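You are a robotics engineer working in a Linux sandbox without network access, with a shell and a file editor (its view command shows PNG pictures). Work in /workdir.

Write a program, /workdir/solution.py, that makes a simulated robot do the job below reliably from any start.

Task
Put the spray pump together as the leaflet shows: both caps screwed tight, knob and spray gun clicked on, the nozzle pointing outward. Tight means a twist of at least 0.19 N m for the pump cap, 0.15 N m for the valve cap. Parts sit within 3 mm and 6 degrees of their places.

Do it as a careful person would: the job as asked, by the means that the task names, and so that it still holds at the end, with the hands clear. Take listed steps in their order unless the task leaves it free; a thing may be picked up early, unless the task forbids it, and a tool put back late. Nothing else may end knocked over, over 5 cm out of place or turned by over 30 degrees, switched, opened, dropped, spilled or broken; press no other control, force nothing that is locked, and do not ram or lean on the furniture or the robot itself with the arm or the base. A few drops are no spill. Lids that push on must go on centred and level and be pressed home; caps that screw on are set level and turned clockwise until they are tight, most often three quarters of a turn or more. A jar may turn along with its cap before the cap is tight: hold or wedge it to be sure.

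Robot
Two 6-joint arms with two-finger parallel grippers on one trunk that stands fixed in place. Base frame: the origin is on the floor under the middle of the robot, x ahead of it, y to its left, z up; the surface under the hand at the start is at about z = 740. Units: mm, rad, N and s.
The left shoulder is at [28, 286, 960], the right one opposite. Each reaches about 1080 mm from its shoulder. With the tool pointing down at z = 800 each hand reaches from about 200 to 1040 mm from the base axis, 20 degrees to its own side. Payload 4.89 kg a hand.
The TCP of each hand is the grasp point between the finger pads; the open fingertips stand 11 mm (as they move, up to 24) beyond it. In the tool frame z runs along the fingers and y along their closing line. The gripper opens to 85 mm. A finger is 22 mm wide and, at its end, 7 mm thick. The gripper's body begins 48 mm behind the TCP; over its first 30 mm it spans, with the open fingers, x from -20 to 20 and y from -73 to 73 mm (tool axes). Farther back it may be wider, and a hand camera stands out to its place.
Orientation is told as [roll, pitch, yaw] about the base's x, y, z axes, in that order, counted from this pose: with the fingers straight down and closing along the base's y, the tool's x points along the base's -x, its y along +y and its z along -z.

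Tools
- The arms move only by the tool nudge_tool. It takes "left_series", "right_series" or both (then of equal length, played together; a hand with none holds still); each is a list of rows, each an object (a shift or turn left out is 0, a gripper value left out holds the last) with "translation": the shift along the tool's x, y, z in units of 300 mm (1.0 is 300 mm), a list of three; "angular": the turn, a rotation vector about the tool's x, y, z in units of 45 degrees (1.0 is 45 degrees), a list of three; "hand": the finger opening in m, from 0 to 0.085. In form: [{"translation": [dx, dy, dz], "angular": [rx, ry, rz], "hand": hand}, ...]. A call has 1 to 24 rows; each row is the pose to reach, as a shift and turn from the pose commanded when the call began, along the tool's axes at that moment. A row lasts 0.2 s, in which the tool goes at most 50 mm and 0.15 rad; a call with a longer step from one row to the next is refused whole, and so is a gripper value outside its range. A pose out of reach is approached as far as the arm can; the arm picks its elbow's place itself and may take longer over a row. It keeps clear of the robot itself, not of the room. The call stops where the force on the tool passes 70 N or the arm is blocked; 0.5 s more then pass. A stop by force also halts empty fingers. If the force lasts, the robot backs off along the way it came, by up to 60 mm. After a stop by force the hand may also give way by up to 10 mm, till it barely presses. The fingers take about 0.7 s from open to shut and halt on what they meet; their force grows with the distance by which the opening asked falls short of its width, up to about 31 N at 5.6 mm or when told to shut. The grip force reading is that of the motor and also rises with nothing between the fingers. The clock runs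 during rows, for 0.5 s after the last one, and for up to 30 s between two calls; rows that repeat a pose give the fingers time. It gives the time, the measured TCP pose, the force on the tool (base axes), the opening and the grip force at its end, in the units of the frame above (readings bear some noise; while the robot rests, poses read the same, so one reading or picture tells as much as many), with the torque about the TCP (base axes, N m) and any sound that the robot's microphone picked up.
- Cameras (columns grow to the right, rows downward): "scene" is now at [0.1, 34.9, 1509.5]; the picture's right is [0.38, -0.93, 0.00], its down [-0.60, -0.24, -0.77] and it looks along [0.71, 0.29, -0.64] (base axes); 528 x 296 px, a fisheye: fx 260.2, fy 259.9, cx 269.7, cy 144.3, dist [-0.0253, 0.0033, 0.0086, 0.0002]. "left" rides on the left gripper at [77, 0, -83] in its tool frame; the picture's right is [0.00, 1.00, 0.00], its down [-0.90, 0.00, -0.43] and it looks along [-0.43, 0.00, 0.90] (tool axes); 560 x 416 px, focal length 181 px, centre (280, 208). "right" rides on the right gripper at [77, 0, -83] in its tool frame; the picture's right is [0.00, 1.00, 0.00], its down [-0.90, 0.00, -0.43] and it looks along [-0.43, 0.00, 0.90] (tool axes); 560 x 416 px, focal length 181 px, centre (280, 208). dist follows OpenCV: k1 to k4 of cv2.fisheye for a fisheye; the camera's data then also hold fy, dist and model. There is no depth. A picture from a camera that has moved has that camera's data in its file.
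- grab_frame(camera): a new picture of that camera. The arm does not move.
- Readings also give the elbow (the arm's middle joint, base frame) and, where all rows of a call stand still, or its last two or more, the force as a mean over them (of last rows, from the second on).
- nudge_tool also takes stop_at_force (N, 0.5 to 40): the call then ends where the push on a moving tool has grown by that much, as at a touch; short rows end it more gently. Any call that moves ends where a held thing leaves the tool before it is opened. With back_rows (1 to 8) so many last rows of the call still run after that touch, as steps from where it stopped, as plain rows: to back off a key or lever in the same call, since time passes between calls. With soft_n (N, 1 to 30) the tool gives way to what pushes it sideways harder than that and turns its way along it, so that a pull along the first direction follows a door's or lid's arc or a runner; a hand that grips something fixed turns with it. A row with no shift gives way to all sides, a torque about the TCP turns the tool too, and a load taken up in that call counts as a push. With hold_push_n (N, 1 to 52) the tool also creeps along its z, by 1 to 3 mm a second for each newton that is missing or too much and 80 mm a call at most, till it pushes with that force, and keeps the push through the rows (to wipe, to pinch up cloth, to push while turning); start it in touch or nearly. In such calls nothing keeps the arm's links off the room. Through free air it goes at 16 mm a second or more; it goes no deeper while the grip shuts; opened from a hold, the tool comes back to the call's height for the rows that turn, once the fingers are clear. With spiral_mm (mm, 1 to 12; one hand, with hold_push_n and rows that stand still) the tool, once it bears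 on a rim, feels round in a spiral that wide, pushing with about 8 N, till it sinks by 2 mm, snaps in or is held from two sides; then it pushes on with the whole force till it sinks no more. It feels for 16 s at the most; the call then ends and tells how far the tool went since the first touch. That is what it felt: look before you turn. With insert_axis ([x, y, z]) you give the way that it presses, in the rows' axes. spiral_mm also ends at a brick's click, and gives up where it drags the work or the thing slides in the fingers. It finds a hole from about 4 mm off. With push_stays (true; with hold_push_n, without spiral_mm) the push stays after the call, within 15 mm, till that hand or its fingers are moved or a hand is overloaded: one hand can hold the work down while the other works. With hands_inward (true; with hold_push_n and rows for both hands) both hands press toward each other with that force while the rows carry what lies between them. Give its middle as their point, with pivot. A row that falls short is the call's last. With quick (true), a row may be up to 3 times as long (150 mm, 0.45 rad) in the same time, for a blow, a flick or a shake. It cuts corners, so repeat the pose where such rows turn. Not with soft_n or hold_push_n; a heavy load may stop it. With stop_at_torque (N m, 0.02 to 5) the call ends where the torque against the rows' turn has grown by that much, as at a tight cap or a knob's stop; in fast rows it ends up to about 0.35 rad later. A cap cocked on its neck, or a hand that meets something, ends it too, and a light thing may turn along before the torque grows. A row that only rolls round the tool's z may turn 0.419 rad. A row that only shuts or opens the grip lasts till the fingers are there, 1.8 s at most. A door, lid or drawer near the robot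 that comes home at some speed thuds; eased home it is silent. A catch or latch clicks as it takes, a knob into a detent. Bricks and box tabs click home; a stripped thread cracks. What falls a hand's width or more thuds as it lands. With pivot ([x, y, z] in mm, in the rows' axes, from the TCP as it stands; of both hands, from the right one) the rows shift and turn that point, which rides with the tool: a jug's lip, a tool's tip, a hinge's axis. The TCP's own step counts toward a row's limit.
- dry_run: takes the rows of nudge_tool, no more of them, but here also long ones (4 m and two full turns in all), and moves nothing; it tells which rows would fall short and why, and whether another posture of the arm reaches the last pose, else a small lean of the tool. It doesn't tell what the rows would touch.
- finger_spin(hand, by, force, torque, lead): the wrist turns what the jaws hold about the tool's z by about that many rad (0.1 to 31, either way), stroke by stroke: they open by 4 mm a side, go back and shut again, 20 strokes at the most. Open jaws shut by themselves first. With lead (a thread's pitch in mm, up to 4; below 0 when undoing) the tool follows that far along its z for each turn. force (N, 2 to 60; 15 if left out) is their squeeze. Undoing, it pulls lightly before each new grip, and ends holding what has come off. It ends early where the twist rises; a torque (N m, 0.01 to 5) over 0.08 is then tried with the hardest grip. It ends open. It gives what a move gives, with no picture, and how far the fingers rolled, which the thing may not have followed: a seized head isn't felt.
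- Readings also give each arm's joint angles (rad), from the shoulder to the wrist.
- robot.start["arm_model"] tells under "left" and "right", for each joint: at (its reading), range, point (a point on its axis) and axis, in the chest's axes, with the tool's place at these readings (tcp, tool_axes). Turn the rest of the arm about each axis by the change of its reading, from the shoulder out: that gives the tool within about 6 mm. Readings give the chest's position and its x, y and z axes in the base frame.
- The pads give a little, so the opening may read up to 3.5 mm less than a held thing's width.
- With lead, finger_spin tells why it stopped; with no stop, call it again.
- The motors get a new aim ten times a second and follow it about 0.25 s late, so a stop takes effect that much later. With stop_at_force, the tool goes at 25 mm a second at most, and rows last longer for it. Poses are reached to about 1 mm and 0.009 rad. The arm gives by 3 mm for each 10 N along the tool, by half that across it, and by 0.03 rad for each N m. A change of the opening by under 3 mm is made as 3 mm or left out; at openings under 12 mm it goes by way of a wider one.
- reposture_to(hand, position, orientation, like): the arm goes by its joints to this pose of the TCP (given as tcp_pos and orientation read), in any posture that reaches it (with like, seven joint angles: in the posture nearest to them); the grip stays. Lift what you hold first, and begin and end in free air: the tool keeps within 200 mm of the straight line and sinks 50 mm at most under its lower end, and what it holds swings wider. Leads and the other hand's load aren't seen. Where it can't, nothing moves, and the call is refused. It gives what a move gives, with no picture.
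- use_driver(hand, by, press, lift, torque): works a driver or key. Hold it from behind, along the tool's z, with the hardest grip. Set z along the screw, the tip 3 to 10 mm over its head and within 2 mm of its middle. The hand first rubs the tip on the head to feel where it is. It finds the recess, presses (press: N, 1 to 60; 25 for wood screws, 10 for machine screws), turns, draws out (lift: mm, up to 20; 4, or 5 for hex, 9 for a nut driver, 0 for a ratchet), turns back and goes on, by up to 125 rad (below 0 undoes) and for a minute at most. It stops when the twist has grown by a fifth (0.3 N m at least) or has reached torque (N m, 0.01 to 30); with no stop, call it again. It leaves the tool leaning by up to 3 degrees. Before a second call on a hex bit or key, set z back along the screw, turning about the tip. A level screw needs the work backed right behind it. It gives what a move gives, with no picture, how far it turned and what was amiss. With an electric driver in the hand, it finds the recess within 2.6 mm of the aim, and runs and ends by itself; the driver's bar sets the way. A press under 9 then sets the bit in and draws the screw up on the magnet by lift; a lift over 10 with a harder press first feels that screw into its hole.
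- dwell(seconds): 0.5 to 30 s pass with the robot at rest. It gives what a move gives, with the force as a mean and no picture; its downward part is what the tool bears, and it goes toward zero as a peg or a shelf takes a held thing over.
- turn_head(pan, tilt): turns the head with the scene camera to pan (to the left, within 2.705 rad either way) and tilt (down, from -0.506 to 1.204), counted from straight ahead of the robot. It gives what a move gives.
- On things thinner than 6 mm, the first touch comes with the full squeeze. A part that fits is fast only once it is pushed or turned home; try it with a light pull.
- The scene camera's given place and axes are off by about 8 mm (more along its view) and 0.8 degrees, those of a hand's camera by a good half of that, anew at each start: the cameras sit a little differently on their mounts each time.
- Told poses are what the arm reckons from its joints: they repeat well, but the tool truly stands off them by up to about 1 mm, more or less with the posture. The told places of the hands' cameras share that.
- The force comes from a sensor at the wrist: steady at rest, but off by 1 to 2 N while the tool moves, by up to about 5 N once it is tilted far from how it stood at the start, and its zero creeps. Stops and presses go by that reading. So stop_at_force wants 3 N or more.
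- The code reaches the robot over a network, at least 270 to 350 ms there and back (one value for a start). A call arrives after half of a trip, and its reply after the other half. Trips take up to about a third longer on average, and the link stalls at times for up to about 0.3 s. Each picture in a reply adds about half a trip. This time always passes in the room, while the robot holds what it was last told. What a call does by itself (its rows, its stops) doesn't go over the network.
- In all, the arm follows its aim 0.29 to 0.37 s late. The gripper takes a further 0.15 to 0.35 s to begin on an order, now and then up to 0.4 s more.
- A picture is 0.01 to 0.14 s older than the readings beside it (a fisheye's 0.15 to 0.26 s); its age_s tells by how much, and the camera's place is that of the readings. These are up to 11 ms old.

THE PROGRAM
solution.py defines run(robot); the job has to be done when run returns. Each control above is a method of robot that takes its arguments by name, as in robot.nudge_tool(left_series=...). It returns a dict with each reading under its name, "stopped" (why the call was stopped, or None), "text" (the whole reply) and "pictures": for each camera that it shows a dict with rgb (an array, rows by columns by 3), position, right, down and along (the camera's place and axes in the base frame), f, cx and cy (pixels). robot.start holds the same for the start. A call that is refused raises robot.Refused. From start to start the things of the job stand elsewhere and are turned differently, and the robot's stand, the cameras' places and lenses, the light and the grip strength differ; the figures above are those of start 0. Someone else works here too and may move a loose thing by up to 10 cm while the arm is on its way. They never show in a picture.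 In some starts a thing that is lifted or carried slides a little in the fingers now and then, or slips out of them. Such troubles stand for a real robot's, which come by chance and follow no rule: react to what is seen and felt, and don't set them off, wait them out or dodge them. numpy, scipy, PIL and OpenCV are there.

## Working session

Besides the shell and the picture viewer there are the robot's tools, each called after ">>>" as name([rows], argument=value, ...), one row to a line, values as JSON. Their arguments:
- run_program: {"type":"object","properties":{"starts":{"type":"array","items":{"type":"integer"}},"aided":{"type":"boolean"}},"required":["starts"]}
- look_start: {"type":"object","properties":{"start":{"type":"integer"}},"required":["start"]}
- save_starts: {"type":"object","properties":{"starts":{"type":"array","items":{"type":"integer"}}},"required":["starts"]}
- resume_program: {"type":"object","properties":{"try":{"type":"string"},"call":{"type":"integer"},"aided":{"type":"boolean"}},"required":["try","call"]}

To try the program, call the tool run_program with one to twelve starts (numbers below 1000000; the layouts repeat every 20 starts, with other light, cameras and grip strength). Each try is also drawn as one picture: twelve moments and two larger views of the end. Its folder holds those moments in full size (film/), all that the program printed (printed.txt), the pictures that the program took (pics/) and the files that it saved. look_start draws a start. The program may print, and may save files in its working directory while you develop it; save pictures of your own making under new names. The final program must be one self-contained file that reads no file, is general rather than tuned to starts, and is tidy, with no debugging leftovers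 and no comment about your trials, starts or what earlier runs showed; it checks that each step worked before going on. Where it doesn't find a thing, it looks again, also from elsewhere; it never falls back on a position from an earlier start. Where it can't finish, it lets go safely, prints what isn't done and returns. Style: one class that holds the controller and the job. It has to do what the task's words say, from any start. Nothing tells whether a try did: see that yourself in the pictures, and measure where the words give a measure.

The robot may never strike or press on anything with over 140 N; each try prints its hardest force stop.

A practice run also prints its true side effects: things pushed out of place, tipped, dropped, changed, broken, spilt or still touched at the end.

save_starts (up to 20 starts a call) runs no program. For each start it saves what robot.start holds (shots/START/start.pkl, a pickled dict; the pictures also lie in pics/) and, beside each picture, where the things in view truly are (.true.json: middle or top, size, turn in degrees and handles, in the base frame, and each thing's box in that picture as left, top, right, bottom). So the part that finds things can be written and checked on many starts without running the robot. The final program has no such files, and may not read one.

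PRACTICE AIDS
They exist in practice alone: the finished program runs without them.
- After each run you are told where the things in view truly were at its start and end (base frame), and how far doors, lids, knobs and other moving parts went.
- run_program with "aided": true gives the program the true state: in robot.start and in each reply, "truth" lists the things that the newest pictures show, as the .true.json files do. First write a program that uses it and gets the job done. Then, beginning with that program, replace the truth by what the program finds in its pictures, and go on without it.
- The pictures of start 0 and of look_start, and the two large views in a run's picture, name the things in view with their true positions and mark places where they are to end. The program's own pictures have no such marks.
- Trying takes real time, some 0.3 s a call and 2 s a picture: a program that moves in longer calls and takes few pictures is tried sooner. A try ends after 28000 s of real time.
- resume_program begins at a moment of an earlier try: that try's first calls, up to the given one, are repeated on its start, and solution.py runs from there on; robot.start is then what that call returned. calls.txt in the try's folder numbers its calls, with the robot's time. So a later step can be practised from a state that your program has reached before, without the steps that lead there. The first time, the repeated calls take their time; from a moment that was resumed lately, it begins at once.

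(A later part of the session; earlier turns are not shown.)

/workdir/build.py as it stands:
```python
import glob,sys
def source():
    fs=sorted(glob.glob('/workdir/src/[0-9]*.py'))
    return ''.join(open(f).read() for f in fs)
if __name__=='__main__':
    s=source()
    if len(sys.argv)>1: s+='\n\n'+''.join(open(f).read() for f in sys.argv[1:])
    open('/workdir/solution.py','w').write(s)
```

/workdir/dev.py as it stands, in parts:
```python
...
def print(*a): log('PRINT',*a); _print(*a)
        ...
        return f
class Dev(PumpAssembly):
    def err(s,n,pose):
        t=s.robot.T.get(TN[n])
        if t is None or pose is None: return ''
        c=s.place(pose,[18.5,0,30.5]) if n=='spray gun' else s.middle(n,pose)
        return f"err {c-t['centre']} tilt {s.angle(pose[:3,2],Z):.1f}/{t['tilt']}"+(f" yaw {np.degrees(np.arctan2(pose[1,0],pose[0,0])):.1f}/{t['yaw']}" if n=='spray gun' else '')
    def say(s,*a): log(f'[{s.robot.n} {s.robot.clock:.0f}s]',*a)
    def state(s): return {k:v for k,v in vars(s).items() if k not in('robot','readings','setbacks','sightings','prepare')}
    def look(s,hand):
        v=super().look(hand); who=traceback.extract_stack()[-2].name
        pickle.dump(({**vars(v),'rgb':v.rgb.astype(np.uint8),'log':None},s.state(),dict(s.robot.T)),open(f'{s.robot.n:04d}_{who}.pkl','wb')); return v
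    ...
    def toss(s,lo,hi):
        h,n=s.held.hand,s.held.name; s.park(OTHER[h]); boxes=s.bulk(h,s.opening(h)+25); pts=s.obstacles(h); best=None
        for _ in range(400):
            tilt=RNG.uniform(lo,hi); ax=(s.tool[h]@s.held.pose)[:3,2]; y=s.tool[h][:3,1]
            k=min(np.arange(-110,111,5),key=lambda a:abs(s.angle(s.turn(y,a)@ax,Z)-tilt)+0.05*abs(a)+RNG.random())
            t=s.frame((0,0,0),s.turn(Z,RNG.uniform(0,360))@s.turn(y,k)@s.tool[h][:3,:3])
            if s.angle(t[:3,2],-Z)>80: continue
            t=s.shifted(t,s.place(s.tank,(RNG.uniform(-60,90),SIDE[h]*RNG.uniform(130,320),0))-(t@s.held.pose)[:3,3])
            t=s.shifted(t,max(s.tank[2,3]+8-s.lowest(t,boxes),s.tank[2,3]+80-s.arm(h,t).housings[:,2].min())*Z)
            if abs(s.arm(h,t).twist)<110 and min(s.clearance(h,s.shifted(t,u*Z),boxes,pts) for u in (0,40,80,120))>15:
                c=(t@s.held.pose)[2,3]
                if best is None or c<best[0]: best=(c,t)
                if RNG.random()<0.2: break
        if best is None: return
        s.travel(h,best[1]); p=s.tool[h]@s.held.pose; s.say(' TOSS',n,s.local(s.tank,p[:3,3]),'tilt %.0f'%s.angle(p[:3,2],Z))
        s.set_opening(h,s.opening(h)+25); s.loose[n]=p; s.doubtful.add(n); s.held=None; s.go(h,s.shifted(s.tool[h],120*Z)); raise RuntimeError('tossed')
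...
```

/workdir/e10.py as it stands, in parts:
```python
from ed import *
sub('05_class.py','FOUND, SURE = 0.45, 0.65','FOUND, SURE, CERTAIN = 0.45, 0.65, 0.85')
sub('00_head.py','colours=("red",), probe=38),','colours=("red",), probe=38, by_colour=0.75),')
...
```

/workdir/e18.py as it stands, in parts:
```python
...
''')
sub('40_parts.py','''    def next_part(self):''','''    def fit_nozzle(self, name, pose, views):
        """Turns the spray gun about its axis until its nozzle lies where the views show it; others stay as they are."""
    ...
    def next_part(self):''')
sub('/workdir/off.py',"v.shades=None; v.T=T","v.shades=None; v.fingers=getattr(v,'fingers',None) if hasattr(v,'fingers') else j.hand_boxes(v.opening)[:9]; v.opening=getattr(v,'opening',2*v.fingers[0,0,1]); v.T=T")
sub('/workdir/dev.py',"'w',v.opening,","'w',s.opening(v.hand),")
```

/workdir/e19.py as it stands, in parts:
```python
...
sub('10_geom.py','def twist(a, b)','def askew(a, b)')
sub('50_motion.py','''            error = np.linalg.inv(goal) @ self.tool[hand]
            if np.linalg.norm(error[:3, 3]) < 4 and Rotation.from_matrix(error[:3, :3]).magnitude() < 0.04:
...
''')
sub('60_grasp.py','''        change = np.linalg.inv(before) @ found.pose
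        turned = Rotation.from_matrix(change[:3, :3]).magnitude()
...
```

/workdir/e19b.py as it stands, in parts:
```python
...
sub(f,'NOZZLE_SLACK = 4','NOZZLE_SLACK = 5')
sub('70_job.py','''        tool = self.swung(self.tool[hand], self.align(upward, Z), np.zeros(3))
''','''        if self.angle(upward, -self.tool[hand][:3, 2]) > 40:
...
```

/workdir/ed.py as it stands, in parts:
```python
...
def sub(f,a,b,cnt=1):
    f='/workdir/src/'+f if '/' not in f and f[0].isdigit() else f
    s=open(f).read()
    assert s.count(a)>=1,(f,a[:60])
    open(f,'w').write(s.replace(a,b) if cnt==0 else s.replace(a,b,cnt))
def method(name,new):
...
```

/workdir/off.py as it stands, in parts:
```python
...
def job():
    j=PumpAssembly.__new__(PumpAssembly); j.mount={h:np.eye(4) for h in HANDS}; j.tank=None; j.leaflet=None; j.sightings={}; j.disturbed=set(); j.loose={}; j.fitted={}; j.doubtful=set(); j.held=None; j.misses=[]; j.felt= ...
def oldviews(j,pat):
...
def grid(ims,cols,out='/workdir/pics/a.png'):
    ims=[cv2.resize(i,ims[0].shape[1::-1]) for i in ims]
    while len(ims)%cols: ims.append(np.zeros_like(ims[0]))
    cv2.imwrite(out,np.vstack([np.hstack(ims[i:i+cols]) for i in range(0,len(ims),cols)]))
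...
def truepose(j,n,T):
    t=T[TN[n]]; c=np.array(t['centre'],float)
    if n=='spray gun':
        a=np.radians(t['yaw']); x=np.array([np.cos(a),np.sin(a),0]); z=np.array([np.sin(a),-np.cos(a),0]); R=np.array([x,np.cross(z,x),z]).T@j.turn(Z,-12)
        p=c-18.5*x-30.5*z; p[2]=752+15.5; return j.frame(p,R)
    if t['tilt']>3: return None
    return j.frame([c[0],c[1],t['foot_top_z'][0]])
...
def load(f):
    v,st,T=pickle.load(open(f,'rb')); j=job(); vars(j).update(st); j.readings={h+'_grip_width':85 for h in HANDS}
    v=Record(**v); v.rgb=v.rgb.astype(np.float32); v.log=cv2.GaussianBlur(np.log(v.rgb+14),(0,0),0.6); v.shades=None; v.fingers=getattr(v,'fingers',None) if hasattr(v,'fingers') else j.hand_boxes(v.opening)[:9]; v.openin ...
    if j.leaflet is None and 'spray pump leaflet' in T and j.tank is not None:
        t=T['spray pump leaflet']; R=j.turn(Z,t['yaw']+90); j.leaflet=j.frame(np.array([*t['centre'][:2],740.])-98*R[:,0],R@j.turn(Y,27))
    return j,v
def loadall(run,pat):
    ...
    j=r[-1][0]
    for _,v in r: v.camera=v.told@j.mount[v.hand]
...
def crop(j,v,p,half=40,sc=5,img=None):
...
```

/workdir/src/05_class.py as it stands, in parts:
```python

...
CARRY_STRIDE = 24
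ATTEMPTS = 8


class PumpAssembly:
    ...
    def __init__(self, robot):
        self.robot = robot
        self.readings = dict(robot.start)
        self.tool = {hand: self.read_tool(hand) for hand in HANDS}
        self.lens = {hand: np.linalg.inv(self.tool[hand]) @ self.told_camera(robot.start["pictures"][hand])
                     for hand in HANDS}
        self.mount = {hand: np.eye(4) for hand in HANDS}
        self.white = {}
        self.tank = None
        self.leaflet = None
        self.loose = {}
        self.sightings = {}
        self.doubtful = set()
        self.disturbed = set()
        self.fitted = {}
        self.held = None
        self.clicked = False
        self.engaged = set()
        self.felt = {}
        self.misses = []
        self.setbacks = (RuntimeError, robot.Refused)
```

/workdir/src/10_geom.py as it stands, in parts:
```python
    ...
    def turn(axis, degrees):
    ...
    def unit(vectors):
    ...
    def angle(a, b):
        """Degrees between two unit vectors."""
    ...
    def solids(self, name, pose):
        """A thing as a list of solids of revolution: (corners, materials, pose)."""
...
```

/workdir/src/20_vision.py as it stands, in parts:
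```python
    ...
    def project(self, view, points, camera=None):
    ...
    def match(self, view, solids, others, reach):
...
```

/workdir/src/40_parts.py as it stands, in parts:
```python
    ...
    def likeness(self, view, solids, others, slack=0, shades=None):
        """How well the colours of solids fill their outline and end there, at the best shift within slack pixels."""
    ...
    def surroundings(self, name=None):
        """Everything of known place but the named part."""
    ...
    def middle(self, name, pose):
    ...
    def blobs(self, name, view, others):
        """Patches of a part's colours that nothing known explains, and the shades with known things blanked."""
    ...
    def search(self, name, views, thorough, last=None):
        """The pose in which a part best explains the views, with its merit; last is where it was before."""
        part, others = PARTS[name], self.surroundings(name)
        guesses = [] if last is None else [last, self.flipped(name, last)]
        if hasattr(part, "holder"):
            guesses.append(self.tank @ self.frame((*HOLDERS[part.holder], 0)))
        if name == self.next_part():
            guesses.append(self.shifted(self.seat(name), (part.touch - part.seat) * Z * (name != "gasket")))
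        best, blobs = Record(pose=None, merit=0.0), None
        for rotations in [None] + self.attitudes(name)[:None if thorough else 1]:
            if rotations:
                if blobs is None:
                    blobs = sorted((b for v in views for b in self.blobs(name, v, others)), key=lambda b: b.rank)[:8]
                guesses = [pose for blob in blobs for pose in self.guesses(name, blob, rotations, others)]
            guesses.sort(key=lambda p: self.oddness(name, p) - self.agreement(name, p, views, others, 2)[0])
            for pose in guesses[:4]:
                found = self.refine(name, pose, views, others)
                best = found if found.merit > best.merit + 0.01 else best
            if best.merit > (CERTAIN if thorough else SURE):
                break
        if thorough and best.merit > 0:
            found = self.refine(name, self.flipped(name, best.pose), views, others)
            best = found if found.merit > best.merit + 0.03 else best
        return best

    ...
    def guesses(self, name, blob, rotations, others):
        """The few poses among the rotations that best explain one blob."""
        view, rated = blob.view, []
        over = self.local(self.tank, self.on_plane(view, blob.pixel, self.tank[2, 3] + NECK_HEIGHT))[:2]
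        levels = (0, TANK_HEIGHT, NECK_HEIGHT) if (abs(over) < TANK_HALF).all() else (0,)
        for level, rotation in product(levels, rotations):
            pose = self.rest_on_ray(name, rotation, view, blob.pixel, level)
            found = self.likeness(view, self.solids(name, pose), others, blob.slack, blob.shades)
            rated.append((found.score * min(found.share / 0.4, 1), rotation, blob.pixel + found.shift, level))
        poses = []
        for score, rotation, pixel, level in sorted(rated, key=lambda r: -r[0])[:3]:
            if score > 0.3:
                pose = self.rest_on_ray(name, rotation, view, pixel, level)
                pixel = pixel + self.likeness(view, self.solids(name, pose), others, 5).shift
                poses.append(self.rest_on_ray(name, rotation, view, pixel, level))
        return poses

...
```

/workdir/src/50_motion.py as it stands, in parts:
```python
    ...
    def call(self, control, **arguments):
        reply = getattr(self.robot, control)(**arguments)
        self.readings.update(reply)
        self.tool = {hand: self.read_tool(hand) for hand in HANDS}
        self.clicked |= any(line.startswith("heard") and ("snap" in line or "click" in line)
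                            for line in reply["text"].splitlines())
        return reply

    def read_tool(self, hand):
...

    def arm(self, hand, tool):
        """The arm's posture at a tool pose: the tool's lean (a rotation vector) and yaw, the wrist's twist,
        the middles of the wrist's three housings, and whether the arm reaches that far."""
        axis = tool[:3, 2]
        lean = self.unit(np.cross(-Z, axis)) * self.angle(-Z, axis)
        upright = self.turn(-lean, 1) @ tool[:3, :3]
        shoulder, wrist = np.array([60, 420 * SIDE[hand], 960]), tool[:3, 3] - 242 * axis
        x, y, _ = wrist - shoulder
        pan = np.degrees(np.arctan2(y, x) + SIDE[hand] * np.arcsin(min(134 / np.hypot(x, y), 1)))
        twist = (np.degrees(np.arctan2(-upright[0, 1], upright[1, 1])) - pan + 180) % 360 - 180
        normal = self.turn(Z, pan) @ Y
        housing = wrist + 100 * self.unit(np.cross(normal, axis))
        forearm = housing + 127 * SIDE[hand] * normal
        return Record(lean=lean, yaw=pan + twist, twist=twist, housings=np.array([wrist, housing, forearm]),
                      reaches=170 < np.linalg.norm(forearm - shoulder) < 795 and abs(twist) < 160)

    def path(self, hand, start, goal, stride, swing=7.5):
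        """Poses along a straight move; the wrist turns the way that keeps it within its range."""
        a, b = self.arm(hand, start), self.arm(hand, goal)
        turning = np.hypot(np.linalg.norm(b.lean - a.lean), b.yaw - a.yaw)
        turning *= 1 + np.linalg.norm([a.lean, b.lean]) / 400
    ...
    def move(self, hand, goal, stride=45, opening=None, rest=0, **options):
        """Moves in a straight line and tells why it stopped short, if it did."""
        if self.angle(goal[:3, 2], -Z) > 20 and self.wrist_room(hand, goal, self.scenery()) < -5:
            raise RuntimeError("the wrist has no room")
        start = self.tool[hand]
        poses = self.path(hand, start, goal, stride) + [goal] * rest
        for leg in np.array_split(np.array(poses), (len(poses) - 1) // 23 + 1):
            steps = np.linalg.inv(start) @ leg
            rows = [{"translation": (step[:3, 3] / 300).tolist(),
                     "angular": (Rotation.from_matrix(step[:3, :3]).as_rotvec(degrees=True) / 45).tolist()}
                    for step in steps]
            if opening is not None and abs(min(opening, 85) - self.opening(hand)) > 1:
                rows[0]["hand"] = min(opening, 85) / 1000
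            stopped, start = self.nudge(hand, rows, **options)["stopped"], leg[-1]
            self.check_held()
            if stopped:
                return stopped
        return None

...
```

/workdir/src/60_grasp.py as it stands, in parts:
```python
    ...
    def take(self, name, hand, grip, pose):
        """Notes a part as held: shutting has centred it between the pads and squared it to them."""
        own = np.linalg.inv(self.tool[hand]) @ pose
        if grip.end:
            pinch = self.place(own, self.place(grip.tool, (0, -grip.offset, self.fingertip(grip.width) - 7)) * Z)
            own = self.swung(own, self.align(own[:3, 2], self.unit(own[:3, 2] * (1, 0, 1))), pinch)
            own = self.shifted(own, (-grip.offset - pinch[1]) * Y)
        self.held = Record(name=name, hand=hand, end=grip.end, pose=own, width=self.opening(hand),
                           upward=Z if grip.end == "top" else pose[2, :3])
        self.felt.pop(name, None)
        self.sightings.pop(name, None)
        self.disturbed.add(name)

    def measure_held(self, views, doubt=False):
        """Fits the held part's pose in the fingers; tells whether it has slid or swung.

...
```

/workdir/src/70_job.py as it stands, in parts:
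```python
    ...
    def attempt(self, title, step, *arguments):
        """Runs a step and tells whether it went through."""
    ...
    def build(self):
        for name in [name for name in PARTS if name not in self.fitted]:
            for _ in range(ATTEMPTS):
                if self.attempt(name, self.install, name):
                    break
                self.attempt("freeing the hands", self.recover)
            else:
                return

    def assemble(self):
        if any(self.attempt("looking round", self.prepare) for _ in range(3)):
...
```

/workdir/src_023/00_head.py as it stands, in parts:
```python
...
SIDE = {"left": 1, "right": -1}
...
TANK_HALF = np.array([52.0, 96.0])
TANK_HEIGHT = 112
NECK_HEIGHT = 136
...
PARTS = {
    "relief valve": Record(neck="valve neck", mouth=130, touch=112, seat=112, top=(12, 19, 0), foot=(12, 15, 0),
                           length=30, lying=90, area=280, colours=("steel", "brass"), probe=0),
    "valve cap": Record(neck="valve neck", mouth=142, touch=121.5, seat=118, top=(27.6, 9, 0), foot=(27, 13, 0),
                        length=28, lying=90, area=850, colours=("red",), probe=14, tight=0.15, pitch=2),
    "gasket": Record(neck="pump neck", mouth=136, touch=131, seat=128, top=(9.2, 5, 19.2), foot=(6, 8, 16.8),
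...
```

```bash
cd /workdir && cat > t25.py <<'EOF'
from off import *
import re,collections
D=pickle.load(open('runs/026_start224/dry.pkl','rb')); j=job()
rows=[]
for h,T,n,t in D:
    a=j.arm(h,T); ax=T[:3,2]; s=SIDE[h]
    w,ho,fo=a.housings; a5=j.unit(w-ho); nrm=j.unit(fo-ho)*s
    roll=np.degrees(np.arctan2(np.cross(a5,-T[:3,0])@-ax,a5@-T[:3,0])); roll=a.twist+(roll-a.twist+180)%360-180
    kind='body' if "robot's body" in t else 'j6' if 'joint 6' in t else 'ok' if t.startswith('every') else 'x'
    rows.append((kind,h,T,a,roll,j.angle(ax,-Z),np.degrees(np.arcsin(abs(ax@nrm))),t,n))
print('j6',sorted((round(abs(r[4])),round(r[6])) for r in rows if r[0]=='j6'))
print('ok',sorted((round(abs(r[4])),round(r[6])) for r in rows if r[0]=='ok')[-12:])
B=[r for r in rows if r[0]=='body']
for r in sorted(B,key=lambda r:r[5]):
    m=np.array([1,SIDE[r[1]],1]); last=str(r[8]) in re.match(r'.*?short: row ([\d, ]+)',r[7])[1].replace(',',' ').split()
    print(r[1][0],(r[2][:3,3]*m).round(),'tilt %.0f'%r[5],(r[3].housings*m).round().astype(int).tolist(),'roll %.0f'%(r[4]*m[1]),'' if last else 'MID')
pickle.dump(rows,open('t25.pkl','wb'))
EOF
python3 t25.py
```

```text
j6 [(125, 11), (125, 22), (128, 3), (128, 31), (132, 25), (132, 36), (133, 36), (134, 26), (134, 28), (137, 0), (137, 20), (137, 27), (137, 30), (138, 33), (138, 35), (139, 16), (139, 18), (140, 0), (141, 0), (142, 0), (142, 0), (142, 0), (143, 2), (143, 3), (143, 14), (144, 0), (144, 12), (144, 13), (144, 19), (145, 0), (145, 1), (145, 6), (145, 15), (146, 0), (147, 3), (147, 6), (147, 8), (148, 0), (149, 2), (149, 31), (149, 46), (150, 1), (150, 27), (151, 4), (151, 4), (151, 4), (151, 14), (152, 0), (152, 0), (152, 8), (153, 0), (153, 9), (153, 14), (153, 21), (154, 0), (154, 2), (155, 0), (156, 0), (156, 23), (158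, 0), (158, 3), (159, 3), (159, 5), (159, 27), (160, 0), (160, 3), (161, 22), (163, 36), (174, 25)]
ok [(160, 14), (160, 23), (161, 7), (161, 41), (162, 33), (163, 45), (164, 30), (167, 35), (167, 43), (169, 40), (169, 51), (170, 25)]
l [264. 406. 924.] tilt 0 [[264, 406, 1166], [184, 346, 1166], [107, 447, 1166]] roll -70 
l [229. 412. 946.] tilt 0 [[229, 412, 1188], [164, 336, 1188], [67, 418, 1188]] roll -74 
r [221. 490. 988.] tilt 0 [[221, 490, 1230], [192, 394, 1230], [70, 431, 1230]] roll 71 
l [263. 388. 931.] tilt 0 [[263, 388, 1173], [178, 335, 1173], [111, 443, 1173]] roll 89 
l [232. 515. 933.] tilt 0 [[232, 515, 1175], [201, 420, 1175], [80, 460, 1175]] roll 40 
r [241. 409. 895.] tilt 0 [[241, 409, 1137], [169, 340, 1137], [81, 430, 1137]] roll 98 
l [229. 466. 992.] tilt 0 [[229, 466, 1234], [187, 375, 1234], [72, 428, 1234]] roll -124 
r [230. 393. 965.] tilt 0 [[230, 393, 1207], [156, 326, 1207], [70, 420, 1207]] roll 19 
r [ 226.  469. 1007.] tilt 0 [[226, 469, 1249], [187, 376, 1249], [70, 426, 1249]] roll 75 
l [251. 435. 947.] tilt 0 [[251, 435, 1189], [185, 360, 1189], [90, 443, 1189]] roll -138 
l [233. 316. 932.] tilt 0 [[233, 316, 1174], [134, 297, 1174], [111, 422, 1174]] roll -67 
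l [247. 482. 947.] tilt 0 [[247, 482, 1189], [199, 394, 1189], [87, 455, 1189]] roll -100 
r [240. 360. 886.] tilt 0 [[240, 360, 1128], [151, 316, 1128], [94, 429, 1128]] roll 158 
l [232. 405. 925.] tilt 0 [[232, 405, 1167], [162, 333, 1167], [71, 422, 1167]] roll -32 
r [230. 487. 939.] tilt 0 [[230, 487, 1181], [194, 394, 1181], [76, 440, 1181]] roll -32 
r [247. 392. 977.] tilt 0 [[247, 392, 1219], [167, 332, 1219], [91, 434, 1219]] roll -60 
r [248. 455. 885.] tilt 2 [[253, 463, 1127], [196, 381, 1131], [92, 453, 1131]] roll 78 
r [247. 369. 907.] tilt 4 [[253, 387, 1148], [170, 332, 1154], [100, 438, 1154]] roll -31 
r [233. 359. 925.] tilt 4 [[214, 365, 1166], [133, 307, 1161], [60, 411, 1161]] roll -60 
r [253. 421. 921.] tilt 5 [[271, 410, 1162], [191, 350, 1165], [115, 452, 1165]] roll 79 
l [251. 370. 983.] tilt 8 [[258, 404, 1223], [179, 343, 1234], [101, 443, 1234]] roll -4 
r [ 253.  375. 1001.] tilt 9 [[243, 411, 1240], [171, 341, 1247], [83, 433, 1247]] roll -88 
l [261. 445. 989.] tilt 11 [[234, 409, 1227], [166, 338, 1208], [74, 425, 1208]] roll -23 
r [253. 517. 882.] tilt 11 [[225, 553, 1120], [204, 455, 1132], [80, 482, 1132]] roll -45 
r [288. 486. 898.] tilt 13 [[246, 522, 1133], [208, 430, 1141], [91, 477, 1141]] roll 4 
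l [224.  24. 759.] tilt 14 [[181, -14, 994], [127, 70, 998], [234, 139, 998]] roll 141 
r [226.   9. 781.] tilt 14 [[167, 9, 1016], [113, 92, 1002], [220, 161, 1002]] roll -26 
r [224. 438. 964.] tilt 17 [[186, 498, 1195], [197, 402, 1221], [71, 387, 1221]] roll 51 
r [275. 335. 923.] tilt 18 [[242, 403, 1153], [168, 337, 1162], [83, 431, 1162]] roll 105 
r [236. 436. 863.] tilt 18 [[280, 498, 1093], [225, 421, 1124], [121, 494, 1124]] roll 108 
l [274. 440. 899.] tilt 20 [[223, 506, 1126], [197, 412, 1148], [75, 447, 1148]] roll 10 
l [286. 413. 903.] tilt 23 [[291, 507, 1125], [235, 432, 1159], [133, 507, 1159]] roll -139 
r [ 221.  507. 1002.] tilt 24 [[136, 560, 1222], [181, 478, 1259], [70, 417, 1259]] roll 130 
r [255. 272. 983.] tilt 27 [[165, 332, 1199], [87, 272, 1184], [9, 372, 1184]] roll -79 
r [338. 384. 953.] tilt 27 [[246, 447, 1168], [187, 366, 1166], [84, 441, 1166]] roll 76 
r [227. 364. 849.] tilt 28 [[145, 440, 1063], [165, 350, 1103], [42, 321, 1103]] roll 48 
l [261. 437. 908.] tilt 29 [[289, 551, 1119], [245, 475, 1167], [135, 538, 1167]] roll -143 
l [225. 419. 992.] tilt 31 [[139, 329, 1199], [74, 273, 1147], [-9, 369, 1147]] roll -8 
r [252. 272. 962.] tilt 32 [[140, 336, 1166], [68, 268, 1148], [-19, 360, 1148]] roll -68 
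l [285. 361. 979.] tilt 32 [[173, 428, 1184], [180, 334, 1218], [53, 325, 1218]] roll 54 
l [241. 398. 995.] tilt 33 [[114, 359, 1197], [50, 302, 1145], [-35, 397, 1145]] roll -2 
r [224. 443. 880.] tilt 34 [[106, 512, 1080], [180, 475, 1136], [123, 361, 1136]] roll 98 
l [249. 464. 933.] tilt 37 [[105, 454, 1127], [161, 379, 1164], [59, 303, 1164]] roll -56 
l [263.  41. 768.] tilt 37 [[120, 69, 962], [73, 145, 916], [181, 211, 916]] roll -30 
r [407. 399. 771.] tilt 38 [[356, 539, 962], [291, 470, 995], [199, 557, 995]] roll 137 
r [228. 397. 914.] tilt 39 [[77, 419, 1102], [74, 320, 1112], [-53, 324, 1112]] roll -119 
r [232. 353. 953.] tilt 40 [[235, 509, 1138], [208, 435, 1201], [89, 479, 1201]] roll 96 
l [226. 508. 758.] tilt 40 [[303, 645, 942], [273, 575, 1007], [156, 625, 1007]] roll 126 MID
r [253. 443. 898.] tilt 42 [[285, 601, 1079], [255, 532, 1145], [138, 582, 1145]] roll 51 
r [325. 425. 915.] tilt 44 [[238, 570, 1089], [217, 490, 1144], [94, 522, 1144]] roll 62 
r [360. 390. 987.] tilt 48 [[182, 416, 1148], [178, 317, 1160], [51, 321, 1160]] roll 86 
r [278. 257. 954.] tilt 51 [[204, 428, 1108], [181, 358, 1175], [60, 398, 1175]] roll -109 
r [360. -72. 794.] tilt 56 [[209, 60, 931], [171, 101, 848], [265, 187, 848]] roll -106 
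l [409.  57. 760.] tilt 56 [[212, 23, 896], [160, 86, 837], [259, 166, 837]] roll 82 
r [315.  70. 787.] tilt 58 [[120, 133, 915], [82, 180, 835], [181, 260, 835]] roll 81 
r [224. 408. 847.] tilt 60 [[347, 577, 968], [316, 537, 1055], [215, 614, 1055]] roll 80 
l [493.  27. 776.] tilt 60 [[346, -123, 896], [282, -48, 911], [379, 34, 911]] roll 45 
l [401. -48. 797.] tilt 61 [[191, -69, 916], [150, 0, 856], [260, 65, 856]] roll -91 
l [246. 347. 872.] tilt 62 [[436, 445, 986], [393, 426, 1074], [340, 541, 1074]] roll 157 
r [425. 284. 760.] tilt 62 [[225, 358, 872], [170, 328, 795], [108, 439, 795]] roll -119 
l [246. 175. 759.] tilt 64 [[28, 179, 864], [-4, 245, 795], [110, 300, 795]] roll -117 
l [252. 444. 991.] tilt 65 [[70, 564, 1095], [108, 545, 1185], [53, 431, 1185]] roll -22 
r [444. 162. 775.] tilt 66 [[226, 120, 872], [183, 154, 789], [261, 254, 789]] roll 83 
l [323. 428. 976.] tilt 67 [[162, 582, 1071], [172, 537, 1160], [48, 511, 1160]] roll -60 
l [227. 347. 766.] tilt 68 [[9, 398, 857], [-13, 450, 774], [104, 500, 774]] roll -33 
r [517. 448. 819.] tilt 68 [[486, 226, 910], [387, 239, 910], [405, 365, 910]] roll -111 
r [300. -19. 757.] tilt 68 [[96, 77, 846], [75, 116, 756], [186, 177, 756]] roll -129 
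r [362. 193. 806.] tilt 68 [[138, 175, 895], [101, 207, 808], [184, 303, 808]] roll -98 
r [248.  -6. 757.] tilt 69 [[117, 178, 845], [91, 203, 752], [180, 294, 752]] roll 70 
```

```bash
cd /workdir && cat > dr2.py <<'EOF'
def run(robot):
    r=robot.dwell(seconds=0.5)
    print(r['text'][:1500])
    T={t['name']:t['centre'] for t in r.get('truth') or []}; print(T)
    import cv2
    for c in ('scene','right'):
        g=robot.grab_frame(camera=c); cv2.imwrite(c+'.png',np.asarray(g['pictures'][c]['rgb'])[...,::-1]); print({t['name']:t['centre'] for t in g.get('truth') or [] if 'tank' in t['name'] or 'board' in t['name']})
EOF
python3 build.py dr2.py; sed -n 86,112p runs/025_start224/calls.txt
```

```text
86 234.8 s grab_frame
87 236.8 s nudge_tool
88 238.7 s nudge_tool
89 243.0 s nudge_tool
90 244.6 s nudge_tool
91 246.4 s nudge_tool
92 247.5 s nudge_tool
93 249.8 s nudge_tool
94 251.4 s nudge_tool
95 254.7 s nudge_tool
96 259.0 s nudge_tool
97 262.7 s nudge_tool
98 265.4 s nudge_tool
99 267.6 s nudge_tool
100 271.0 s nudge_tool
101 272.1 s nudge_tool
102 273.3 s nudge_tool
103 275.7 s nudge_tool
104 277.0 s nudge_tool
105 278.6 s nudge_tool
106 280.7 s nudge_tool
107 283.2 s nudge_tool
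108 285.4 s nudge_tool
109 290.2 s nudge_tool
110 290.6 s grab_frame
111 292.5 s nudge_tool
112 292.9 s grab_frame
```

>>> resume_program(try="025_start224", call=91, aided=true)

```text
start 224: the program ran to its end; ended at 249 s after 3 calls; force stops 0; side effects: none; picture: runs/027_start224/film.png
truly, at the start (base frame, mm): neck gasket middle [546.0, 415.0, 758.0], turned -10.0 degrees; pump barrel middle [351.0, 347.0, 806.0], turned 99.0 degrees; pump piston middle [545.0, 360.0, 819.0], turned -90.0 degrees; suction tube middle [545.0, -130.0, 820.0], turned -90.0 degrees; relief valve middle [377.0, -160.0, 767.0], turned 122.0 degrees; pump cap middle [382.0, 437.0, 772.0], turned -10.0 degrees; pump knob middle [384.0, -218.0, 769.0], turned 95.0 degrees; spray gun middle [447.0, -269.0, 764.0], turned -105.0 degrees; valve cap middle [617.0, -241.0, 766.0], turned -73.0 degrees; pump tank middle [485.0, 70.0, 820.0], turned -90.0 degrees; spray pump leaflet middle [798.0, 142.0, 873.0], turned -95.0 degrees; spray pump board middle [465.0, 70.0, 776.0], turned -90.0 degrees
truly, at the end (base frame, mm): neck gasket middle [546.0, 415.0, 758.0], turned -10.0 degrees; pump barrel middle [351.0, 347.0, 806.0], turned 99.0 degrees; pump piston middle [545.0, 360.0, 819.0], turned -90.0 degrees; suction tube middle [545.0, -130.0, 820.0], turned -90.0 degrees; relief valve middle [431.0, -167.0, 759.0], turned 38.0 degrees; pump cap middle [382.0, 437.0, 772.0], turned -10.0 degrees; pump knob middle [384.0, -218.0, 769.0], turned 95.0 degrees; spray gun middle [447.0, -269.0, 764.0], turned -105.0 degrees; valve cap middle [617.0, -241.0, 766.0], turned -73.0 degrees; pump tank middle [485.0, 70.0, 820.0], turned -90.0 degrees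; spray pump board middle [465.0, 70.0, 776.0], turned -90.0 degrees; tile scrubber board middle [432.0, 70.0, 522.0], turned -90.0 degrees
clock: 247.8
left_tcp_pos: [446.5, 471.0, 1091.6]
left_orientation: [-0.002, -0.004, 0.0]
left_wrist_force: [0.4, 0.1, -0.4]
left_mean force: [0.09, -0.27, -0.52]
left_ft_torque: [0.0, 0.06, -0.01]
left_grip_width: 85.1
left_grasp_force: 0.2
left_joint angles: [-0.483, -0.298, 0.0, 1.953, 1.656, 1.567, -0.483]
left_elbow: [-47.9, 356.2, 1366.0]
right_tcp_pos: [395.0, -130.8, 836.2]
right_orientation: [-0.098, -1.267, -0.487]
right_wrist_force: [10.9, -1.4, 3.4]
right_mean force: [11.16, 3.61, -1.2]
right_ft_torque: [0.2, 0.82, 0.42]
right_grip_width: 36.3
right_grasp_force: 0.1
right_joint angles: [0.932, 0.712, 0.0, 2.318, 3.192, 2.834, 1.37]
right_elbow: [219.9, -193.2, 1282.0]
chest position: [-0.2, 0.2, 960.0]
chest axes: [[1.0, 0.0, 0.0002], [0.0, 1.0, -0.0003], [-0.0002, 0.0003, 1.0]]
head pan, tilt: [0.185, 0.927]
{'neck gasket': [546.0, 415.0, 758.0], 'pump barrel': [351.0, 347.0, 806.0], 'pump piston': [545.0, 360.0, 819.0], 'suction tube': [545.0, -130.0, 820.0], 'relief valve': [431.0, -167.0, 759.0], 'pump cap': [382.0, 437.0, 772.0], 'pump knob': [384.0, -218.0, 769.0], 'spray gun': [447.0, -269.0, 764.0], 'valve cap': [617.0, -241.0, 766.0], 'pump tank': [485.0, 70.0, 820.0], 'spray pump board': [465.0, 70.0, 776.0], 'tile scrubber board': [432.0, 70.0, 522.0]}
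{'pump tank': [485.0, 70.0, 820.0], 'spray pump board': [465.0, 70.0, 776.0], 'tile scrubber board': [432.0, 70.0, 522.0]}
{'pump tank': [485.0, 70.0, 820.0], 'spray pump board': [465.0, 70.0, 776.0], 'tile scrubber board': [432.0, 70.0, 522.0]}
```

>>> resume_program(try="025_start224", call=93, aided=true)

```text
start 224: the program ran to its end; ended at 252 s after 3 calls; force stops 1, the hardest at 140 N; side effects: none; picture: runs/028_start224/film.png
truly, at the start (base frame, mm): neck gasket middle [546.0, 415.0, 758.0], turned -10.0 degrees; pump barrel middle [351.0, 347.0, 806.0], turned 99.0 degrees; pump piston middle [545.0, 360.0, 819.0], turned -90.0 degrees; suction tube middle [545.0, -130.0, 820.0], turned -90.0 degrees; relief valve middle [377.0, -160.0, 767.0], turned 122.0 degrees; pump cap middle [382.0, 437.0, 772.0], turned -10.0 degrees; pump knob middle [384.0, -218.0, 769.0], turned 95.0 degrees; spray gun middle [447.0, -269.0, 764.0], turned -105.0 degrees; valve cap middle [617.0, -241.0, 766.0], turned -73.0 degrees; pump tank middle [485.0, 70.0, 820.0], turned -90.0 degrees; spray pump leaflet middle [798.0, 142.0, 873.0], turned -95.0 degrees; spray pump board middle [465.0, 70.0, 776.0], turned -90.0 degrees
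truly, at the end (base frame, mm): neck gasket middle [546.0, 415.0, 758.0], turned -10.0 degrees; pump barrel middle [351.0, 347.0, 806.0], turned 99.0 degrees; pump piston middle [545.0, 360.0, 819.0], turned -90.0 degrees; suction tube middle [545.0, -130.0, 820.0], turned -90.0 degrees; relief valve middle [431.0, -167.0, 759.0], turned 38.0 degrees; pump cap middle [382.0, 437.0, 772.0], turned -9.0 degrees; pump knob middle [384.0, -218.0, 769.0], turned 95.0 degrees; spray gun middle [447.0, -269.0, 764.0], turned -105.0 degrees; valve cap middle [617.0, -241.0, 766.0], turned -73.0 degrees; pump tank middle [485.0, 70.0, 820.0], turned -90.0 degrees; spray pump board middle [465.0, 70.0, 776.0], turned -90.0 degrees; tile scrubber board middle [432.0, 70.0, 522.0], turned -90.0 degrees
clock: 251.1
left_tcp_pos: [446.7, 470.8, 1091.7]
left_orientation: [-0.002, -0.004, 0.0]
left_wrist_force: [0.1, -0.1, -0.2]
left_mean force: [0.04, -0.22, -0.2]
left_ft_torque: [0.04, 0.01, -0.01]
left_grip_width: 85.1
left_grasp_force: 0.0
left_joint angles: [-0.483, -0.298, 0.0, 1.953, 1.656, 1.567, -0.483]
left_elbow: [-47.9, 356.0, 1366.2]
right_tcp_pos: [411.1, -129.0, 819.5]
right_orientation: [0.211, -1.295, -0.789]
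right_wrist_force: [17.8, 10.5, -16.3]
right_mean force: [19.53, 7.75, -4.99]
right_ft_torque: [0.2, -1.22, -0.58]
right_grip_width: 39.9
right_grasp_force: 0.0
right_joint angles: [0.909, 0.84, 0.0, 2.269, 3.431, 2.857, 1.295]
right_elbow: [249.1, -166.0, 1244.0]
chest position: [-0.3, -0.1, 960.0]
chest axes: [[1.0, 0.0, 0.0001], [0.0, 1.0, -0.0001], [-0.0001, 0.0001, 1.0]]
head pan, tilt: [0.185, 0.925]
stops so far: 2, the hardest at 140 N
{'neck gasket': [546.0, 415.0, 758.0], 'pump barrel': [351.0, 347.0, 806.0], 'pump piston': [545.0, 360.0, 819.0], 'suction tube': [545.0, -130.0, 820.0], 'relief valve': [431.0, -167.0, 759.0], 'pump cap': [382.0, 437.0, 772.0], 'pump knob': [384.0, -218.0, 769.0], 'spray gun': [447.0, -269.0, 764.0], 'valve cap': [617.0, -241.0, 766.0], 'pump tank': [485.0, 70.0, 820.0], 'spray pump board': [465.0, 70.0, 776.0], 'tile scrubber board': [432.0, 70.0, 522.0]}
{'pump tank': [485.0, 70.0, 820.0], 'spray pump board': [465.0, 70.0, 776.0], 'tile scrubber board': [432.0, 70.0, 522.0]}
{'pump tank': [485.0, 70.0, 820.0], 'spray pump board': [465.0, 70.0, 776.0], 'tile scrubber board': [432.0, 70.0, 522.0]}
```

```bash
cd /workdir && cat > t26.py <<'EOF'
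from off import *
rows=pickle.load(open('t25.pkl','rb')); j=job()
F=[]
for kind,h,T,a,roll,tilt,sing,t,n in rows:
    if kind not in('ok','body'): continue
    s=SIDE[h]; H=a.housings; nrm=j.unit(H[2]-H[1])
    F.append((kind=='body',np.hypot(*H[:,:2].T).min(),np.hypot(*(H[:,:2]-[60,420*s]).T).min(),np.linalg.norm(H[2]-[60,420*s,960]),np.degrees(np.arcsin(T[:3,2]@nrm)),tilt,T[0,3],H[:,0].min(),H[:,2].min()))
F=np.array(F); b=F[:,0]>0
for trunk,sh,fold in ((250,170,50),(250,190,45),(270,200,45),(250,200,40),(290,220,45)):
    ok=(F[:,1]>trunk)&(F[:,2]>sh)&(F[:,4]<fold); need=(F[:,6]>320)&(F[:,5]<37)
    print(trunk,sh,fold,'missed',(b&ok).sum(),'excluded needed',(need&~ok&~b).sum(),'/',need.sum()); print(F[b&ok].round())
print(F[b].round()[np.argsort(-F[b][:,6])][:25])
EOF
python3 t26.py
```

```text
250 170 50 missed 5 excluded needed 89 / 1517
[[   1.  636.  226.  231.    4.   40.  226.  156.  942.]
 [   1.  553.  195.  199.  -33.   38.  407.  199.  962.]
 [   1.  579.  305.  326.   -2.   62.  246.  340.  986.]
 [   1.  623.  248.  266.   -1.   60.  224.  215.  968.]
 [   1.  590.  180.  258.   -8.   42.  253.  138. 1079.]]
250 190 45 missed 4 excluded needed 140 / 1517
[[  1. 636. 226. 231.   4.  40. 226. 156. 942.]
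 [  1. 553. 195. 199. -33.  38. 407. 199. 962.]
 [  1. 579. 305. 326.  -2.  62. 246. 340. 986.]
 [  1. 623. 248. 266.  -1.  60. 224. 215. 968.]]
270 200 45 missed 3 excluded needed 199 / 1517
[[  1. 636. 226. 231.   4.  40. 226. 156. 942.]
 [  1. 579. 305. 326.  -2.  62. 246. 340. 986.]
 [  1. 623. 248. 266.  -1.  60. 224. 215. 968.]]
250 200 40 missed 3 excluded needed 174 / 1517
[[  1. 636. 226. 231.   4.  40. 226. 156. 942.]
 [  1. 579. 305. 326.  -2.  62. 246. 340. 986.]
 [  1. 623. 248. 266.  -1.  60. 224. 215. 968.]]
290 220 45 missed 3 excluded needed 325 / 1517
[[  1. 636. 226. 231.   4.  40. 226. 156. 942.]
 [  1. 579. 305. 326.  -2.  62. 246. 340. 986.]
 [  1. 623. 248. 266.  -1.  60. 224. 215. 968.]]
[[   1.  455.  349.  353.   68.   68.  517.  387.  910.]
 [   1.  286.  500.  503.   60.   60.  493.  282.  896.]
 [   1.  239.  261.  312.   44.   66.  444.  183.  789.]
 [   1.  369.   51.  173.  -42.   62.  425.  108.  795.]
 [   1.  182.  322.  345.   46.   56.  409.  160.  837.]
 [   1.  553.  195.  199.  -33.   38.  407.  199.  962.]
 [   1.  150.  408.  421.   52.   61.  401.  150.  856.]
 [   1.  223.  170.  228.   42.   68.  362.  101.  808.]
 [   1.  199.  310.  330.    5.   56.  360.  171.  848.]
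 [   1.  325.   99.  223.  -48.   48.  360.   51. 1148.]
 [   1.  411.   32.  209.  -27.   27.  338.   84. 1166.]
 [   1.  531.  108.  214.  -30.   44.  325.   94. 1089.]
 [   1.  513.   91.  220.  -31.   67.  323.   48. 1071.]
 [   1.  179.  201.  236.   28.   58.  315.   82.  835.]
 [   1.  123.  274.  342.   33.   68.  300.   75.  756.]
 [   1.  478.   65.  192.  -13.   13.  288.   91. 1133.]
 [   1.  491.  113.  229.  -12.   23.  286.  133. 1125.]
 [   1.  330.   95.  275.  -26.   32.  285.   53. 1184.]
 [   1.  401.   22.  216.  -31.   51.  278.   60. 1108.]
 [   1.  376.   26.  204.  -18.   18.  275.   83. 1153.]
 [   1.  453.   30.  190.  -16.   20.  274.   75. 1126.]
 [   1.  391.   54.  213.    0.    0.  264.  107. 1166.]
 [   1.  379.   57.  220.    0.    0.  263.  111. 1173.]
 [   1.  138.  241.  245.   26.   37.  263.   73.  916.]
 [   1.  534.  140.  249.   -8.   29.  261.  135. 1119.]]
```

```bash
cd /workdir && cat >> t26.py <<'EOF'
print('----')
for trunk,sh,fold in ((245,100,50),(245,110,50),(245,115,45)):
    ok=(F[:,1]>trunk)&(F[:,2]>sh)&(F[:,4]<fold); need=(F[:,6]>300)&(F[:,5]<37)
    print(trunk,sh,fold,'missed',(b&ok).sum(),'excluded needed',(need&~ok&~b).sum(),'/',need.sum()); print(F[b&ok].round())
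EOF
python3 t26.py | sed -n '/----/,$p'; python3 - <<'EOF'
import json,glob,numpy as np
m=[]
for f in glob.glob('/workdir/shots/*/pics/*scene*.true.json'):
    T=json.load(open(f)); T=T if isinstance(T,list) else T.get('things',T)
    for t in T:
        c=t.get('centre') or t.get('middle')
        if c and c[2]>745 and any(k in t['name'] for k in ('pump','valve','gasket','tube','gun')): m.append((round(min(np.hypot(c[0]-60,c[1]-420),np.hypot(c[0]-60,c[1]+420))),t['name'],c))
print(sorted(m)[:8])
EOF
```

```text
----
245 100 50 missed 8 excluded needed 44 / 1645
[[   1.  491.  113.  229.  -12.   23.  286.  133. 1125.]
 [   1.  636.  226.  231.    4.   40.  226.  156.  942.]
 [   1.  553.  195.  199.  -33.   38.  407.  199.  962.]
 [   1.  579.  305.  326.   -2.   62.  246.  340.  986.]
 [   1.  623.  248.  266.   -1.   60.  224.  215.  968.]
 [   1.  590.  180.  258.   -8.   42.  253.  138. 1079.]
 [   1.  534.  140.  249.   -8.   29.  261.  135. 1119.]
 [   1.  531.  108.  214.  -30.   44.  325.   94. 1089.]]
245 110 50 missed 7 excluded needed 49 / 1645
[[   1.  491.  113.  229.  -12.   23.  286.  133. 1125.]
 [   1.  636.  226.  231.    4.   40.  226.  156.  942.]
 [   1.  553.  195.  199.  -33.   38.  407.  199.  962.]
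 [   1.  579.  305.  326.   -2.   62.  246.  340.  986.]
 [   1.  623.  248.  266.   -1.   60.  224.  215.  968.]
 [   1.  590.  180.  258.   -8.   42.  253.  138. 1079.]
 [   1.  534.  140.  249.   -8.   29.  261.  135. 1119.]]
245 115 45 missed 6 excluded needed 53 / 1645
[[   1.  636.  226.  231.    4.   40.  226.  156.  942.]
 [   1.  553.  195.  199.  -33.   38.  407.  199.  962.]
 [   1.  579.  305.  326.   -2.   62.  246.  340.  986.]
 [   1.  623.  248.  266.   -1.   60.  224.  215.  968.]
 [   1.  590.  180.  258.   -8.   42.  253.  138. 1079.]
 [   1.  534.  140.  249.   -8.   29.  261.  135. 1119.]]
[(300, 'pump barrel', [351.0, 347.0, 806.0]), (307, 'pump barrel', [367.0, 434.0, 806.0]), (322, 'pump cap', [382.0, 437.0, 772.0]), (338, 'pump barrel', [363.0, 271.0, 806.0]), (345, 'pump cap', [379.0, 289.0, 772.0]), (364, 'pump cap', [351.0, 201.0, 772.0]), (382, 'pump knob', [384.0, -218.0, 769.0]), (394, 'neck gasket', [429.0, 281.0, 758.0])]
```

```bash
cd /workdir && cat > e20.py <<'EOF'
from ed import *
method('arm','''
    def arm(self, hand, tool):
        """The arm's posture at a tool pose: the tool's lean (a rotation vector) and yaw, the wrist's twist, the
        middles of the wrist's three housings, and whether the arm gets there within its limits and clear of itself."""
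        axis = tool[:3, 2]
        lean = self.unit(np.cross(-Z, axis)) * self.angle(-Z, axis)
        upright = self.turn(-lean, 1) @ tool[:3, :3]
        shoulder, wrist = np.array([60, 420 * SIDE[hand], 960]), tool[:3, 3] - 242 * axis
        x, y, _ = wrist - shoulder
        pan = np.degrees(np.arctan2(y, x) + SIDE[hand] * np.arcsin(min(134 / np.hypot(x, y), 1)))
        twist = (np.degrees(np.arctan2(-upright[0, 1], upright[1, 1])) - pan + 180) % 360 - 180
        normal = self.turn(Z, pan) @ Y
        link = self.unit(np.cross(normal, axis))
        roll = twist + (np.degrees(np.arctan2(link @ tool[:3, 1], link @ tool[:3, 0])) - twist + 180) % 360 - 180
        housings = wrist + np.array([0 * link, 100 * link, 100 * link + 127 * SIDE[hand] * normal])
        in_range = 170 < np.linalg.norm(housings[2] - shoulder) < 795 and max(abs(twist), abs(roll)) < 160
        clear = (np.hypot(*housings[:, :2].T).min() > 245 and np.hypot(*(housings - shoulder)[:, :2].T).min() > 115
                 and -0.92 < SIDE[hand] * normal @ axis < 0.7)
        return Record(lean=lean, yaw=pan + twist, twist=twist, housings=housings, reaches=in_range and clear)
''')
sub('50_motion.py','''                            for line in reply["text"].splitlines())
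''','''                            for line in reply["text"].splitlines())
        self.knocks += any(words in (reply["stopped"] or "") for words in ("passed its limit", "blocked"))
''')
sub('50_motion.py','''        if self.angle(goal[:3, 2], -Z) > 20 and''','''        if self.knocks >= MOST_KNOCKS:
            raise RuntimeError("the arm has knocked against something too often")
        if self.angle(goal[:3, 2], -Z) > 20 and''')
sub('05_class.py','ATTEMPTS = 8\n','ATTEMPTS = 8\nMOST_KNOCKS = 2\n')
sub('05_class.py','''        self.misses = []
''','''        self.misses = []
        self.knocks = 0
''')
sub('05_class.py','''        self.disturbed = set()
''','''        self.disturbed = set()
        self.lifted = set()
''')
sub('60_grasp.py','''        self.disturbed.add(name)

    def measure_held''','''        self.disturbed.add(name)
        self.lifted.add(name)

    def measure_held''')
sub('40_parts.py','''        if name == self.next_part():
''','''        if name in self.lifted:
''')
sub('40_parts.py','''        levels = (0, TANK_HEIGHT, NECK_HEIGHT) if (abs(over) < TANK_HALF).all() else (0,)
''','''        levels = (0, TANK_HEIGHT, NECK_HEIGHT) if name in self.lifted and (abs(over) < TANK_HALF).all() else (0,)
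''')
method('next_part','')
sub('70_job.py','''                self.attempt("freeing the hands", self.recover)
            else:
''','''                self.attempt("freeing the hands", self.recover)
                if self.knocks >= MOST_KNOCKS:
                    return
            else:
''')
sub('/workdir/dev.py','''class Dev(PumpAssembly):
''','''class Dev(PumpAssembly):
    def next_part(s): return next((n for n in PARTS if n not in s.fitted),None)
''')
sub('/workdir/off.py','j.felt={};','j.felt={}; j.lifted=set(); j.knocks=0; j.next_part=lambda:next((n for n in PARTS if n not in j.fitted),None);')
EOF
python3 e20.py; grep -n next_part src/*.py; sed -n '/def fit_nozzle/,/def has_left/p' src/40_parts.py | tail -5; cat > t27.py <<'EOF'
from off import *
rows=pickle.load(open('t25.pkl','rb')); j=job()
import inspect
e=[]
for kind,h,T,a,roll,tilt,sing,t,n in rows:
    axis=T[:3,2]; link=j.unit(a.housings[1]-a.housings[0])
    r=np.degrees(np.arctan2(link@T[:3,1],link@T[:3,0])); e.append((r-roll+180)%360-180)
print(np.abs(e).max())
j,views=loadall('025_start226','00[67]*_look_from')
T=views[0].T['relief valve']; ims=[]
for v in views:
    p=truepose(j,'relief valve',v.T); others=j.surroundings('relief valve'); l=j.likeness(v,j.solids('relief valve',p),others,2)
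    print(v.name[-18:],v.hand,j.project(v,p[:3,3]),'%.2f %.2f'%(l.score,l.share),[(b.pixel.round(),round(b.rank,1)) for b in j.blobs('relief valve',v,others) if np.linalg.norm(b.pixel-j.project(v,j.middle('relief valve',p)))<15])
    ims.append(crop(j,v,j.middle('relief valve',p),30,4))
print(sorted(round(b.rank,1) for v in views for b in j.blobs('relief valve',v,others)))
grid(ims,5)
EOF
python3 t27.py
```

```text
            if merit > best.merit:
                best = Record(merit=merit, pose=found)
        return best.pose

    def has_left(self, name, views):
5.684341886080802e-14
0061_look_from.pkl left [ 95.72 185.04] 0.66 1.00 [(array([ 89., 187.]), np.float64(2.8))]
0063_look_from.pkl left [ 86.57 242.33] 0.47 0.94 [(array([ 82., 244.]), np.float64(2.5))]
0065_look_from.pkl left [ -9.59 238.67] 0.00 0.00 []
0067_look_from.pkl left [-50.5  178.29] 0.00 0.00 []
0069_look_from.pkl left [ 81.27 172.31] 0.67 1.00 [(array([ 73., 174.]), np.float64(3.0))]
0072_look_from.pkl right [183.76 244.23] 0.45 1.00 [(array([180., 252.]), np.float64(2.7))]
0074_look_from.pkl right [279.88 241.08] 0.38 1.00 [(array([280., 244.]), np.float64(1.8))]
0076_look_from.pkl right [268.86 181.02] 0.54 1.00 [(array([267., 184.]), np.float64(1.6))]
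0078_look_from.pkl right [131.68 171.77] 0.65 1.00 [(array([125., 174.]), np.float64(2.2)), (array([130., 183.]), np.float64(3.0))]
[np.float64(1.2), np.float64(1.3), np.float64(1.3), np.float64(1.4), np.float64(1.4), np.float64(1.4), np.float64(1.4), np.float64(1.5), np.float64(1.5), np.float64(1.5), np.float64(1.6), np.float64(1.6), np.float64(1.6), np.float64(1.6), np.float64(1.7), np.float64(1.7), np.float64(1.7), np.float64(1.8), np.float64(1.8), np.float64(1.8), np.float64(1.8), np.float64(1.8), np.float64(1.8), np.float64(1.8), np.float64(1.8), np.float64(1.9), np.float64(1.9), np.float64(1.9), np.float64(2.0), np.float64(2.0), np.float64(2.0), np.float64(2.0), np.float64(2.1), np.float64(2.1), np.float64(2.1), np.float64(2.2), np.float64(2.2), np.float64(2.2), np.float64(2.2), np.float64(2.2), np.float64(2.2), np.float64(2.3), np.float64(2.3), np.float64(2.3), np.float64(2.4), np.float64(2.4), np.float64(2.4), np.float64(2.4), np.float64(2.5), np.float64(2.5), np.float64(2.5), np.float64(2.5), np.float64(2.5), np.float64(2.6), np.float64(2.6), np.float64(2.6), np.float64(2.6), np.float64(2.6), np.float64(2.6), np.float64(2.7), np.float64(2.7), np.float64(2.7), np.float64(2.7), np.float64(2.7), np.float64(2.8), np.float64(2.8), np.float64(2.8), np.float64(2.8), np.float64(2.8), np.float64(2.9), np.float64(2.9), np.float64(2.9), np.float64(2.9), np.float64(2.9), np.float64(2.9), np.float64(2.9), np.float64(2.9), np.float64(3.0), np.float64(3.0), np.float64(3.0), np.float64(3.0), np.float64(3.0), np.float64(3.0), np.float64(3.0), np.float64(3.0), np.float64(3.0), np.float64(3.0), np.float64(3.0), np.float64(3.0), np.float64(3.0), np.float64(3.1), np.float64(3.1), np.float64(3.2), np.float64(3.2), np.float64(3.2), np.float64(3.2), np.float64(3.2), np.float64(3.2), np.float64(3.2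), np.float64(3.2), np.float64(3.2), np.float64(3.2), np.float64(3.2), np.float64(3.3)]
```

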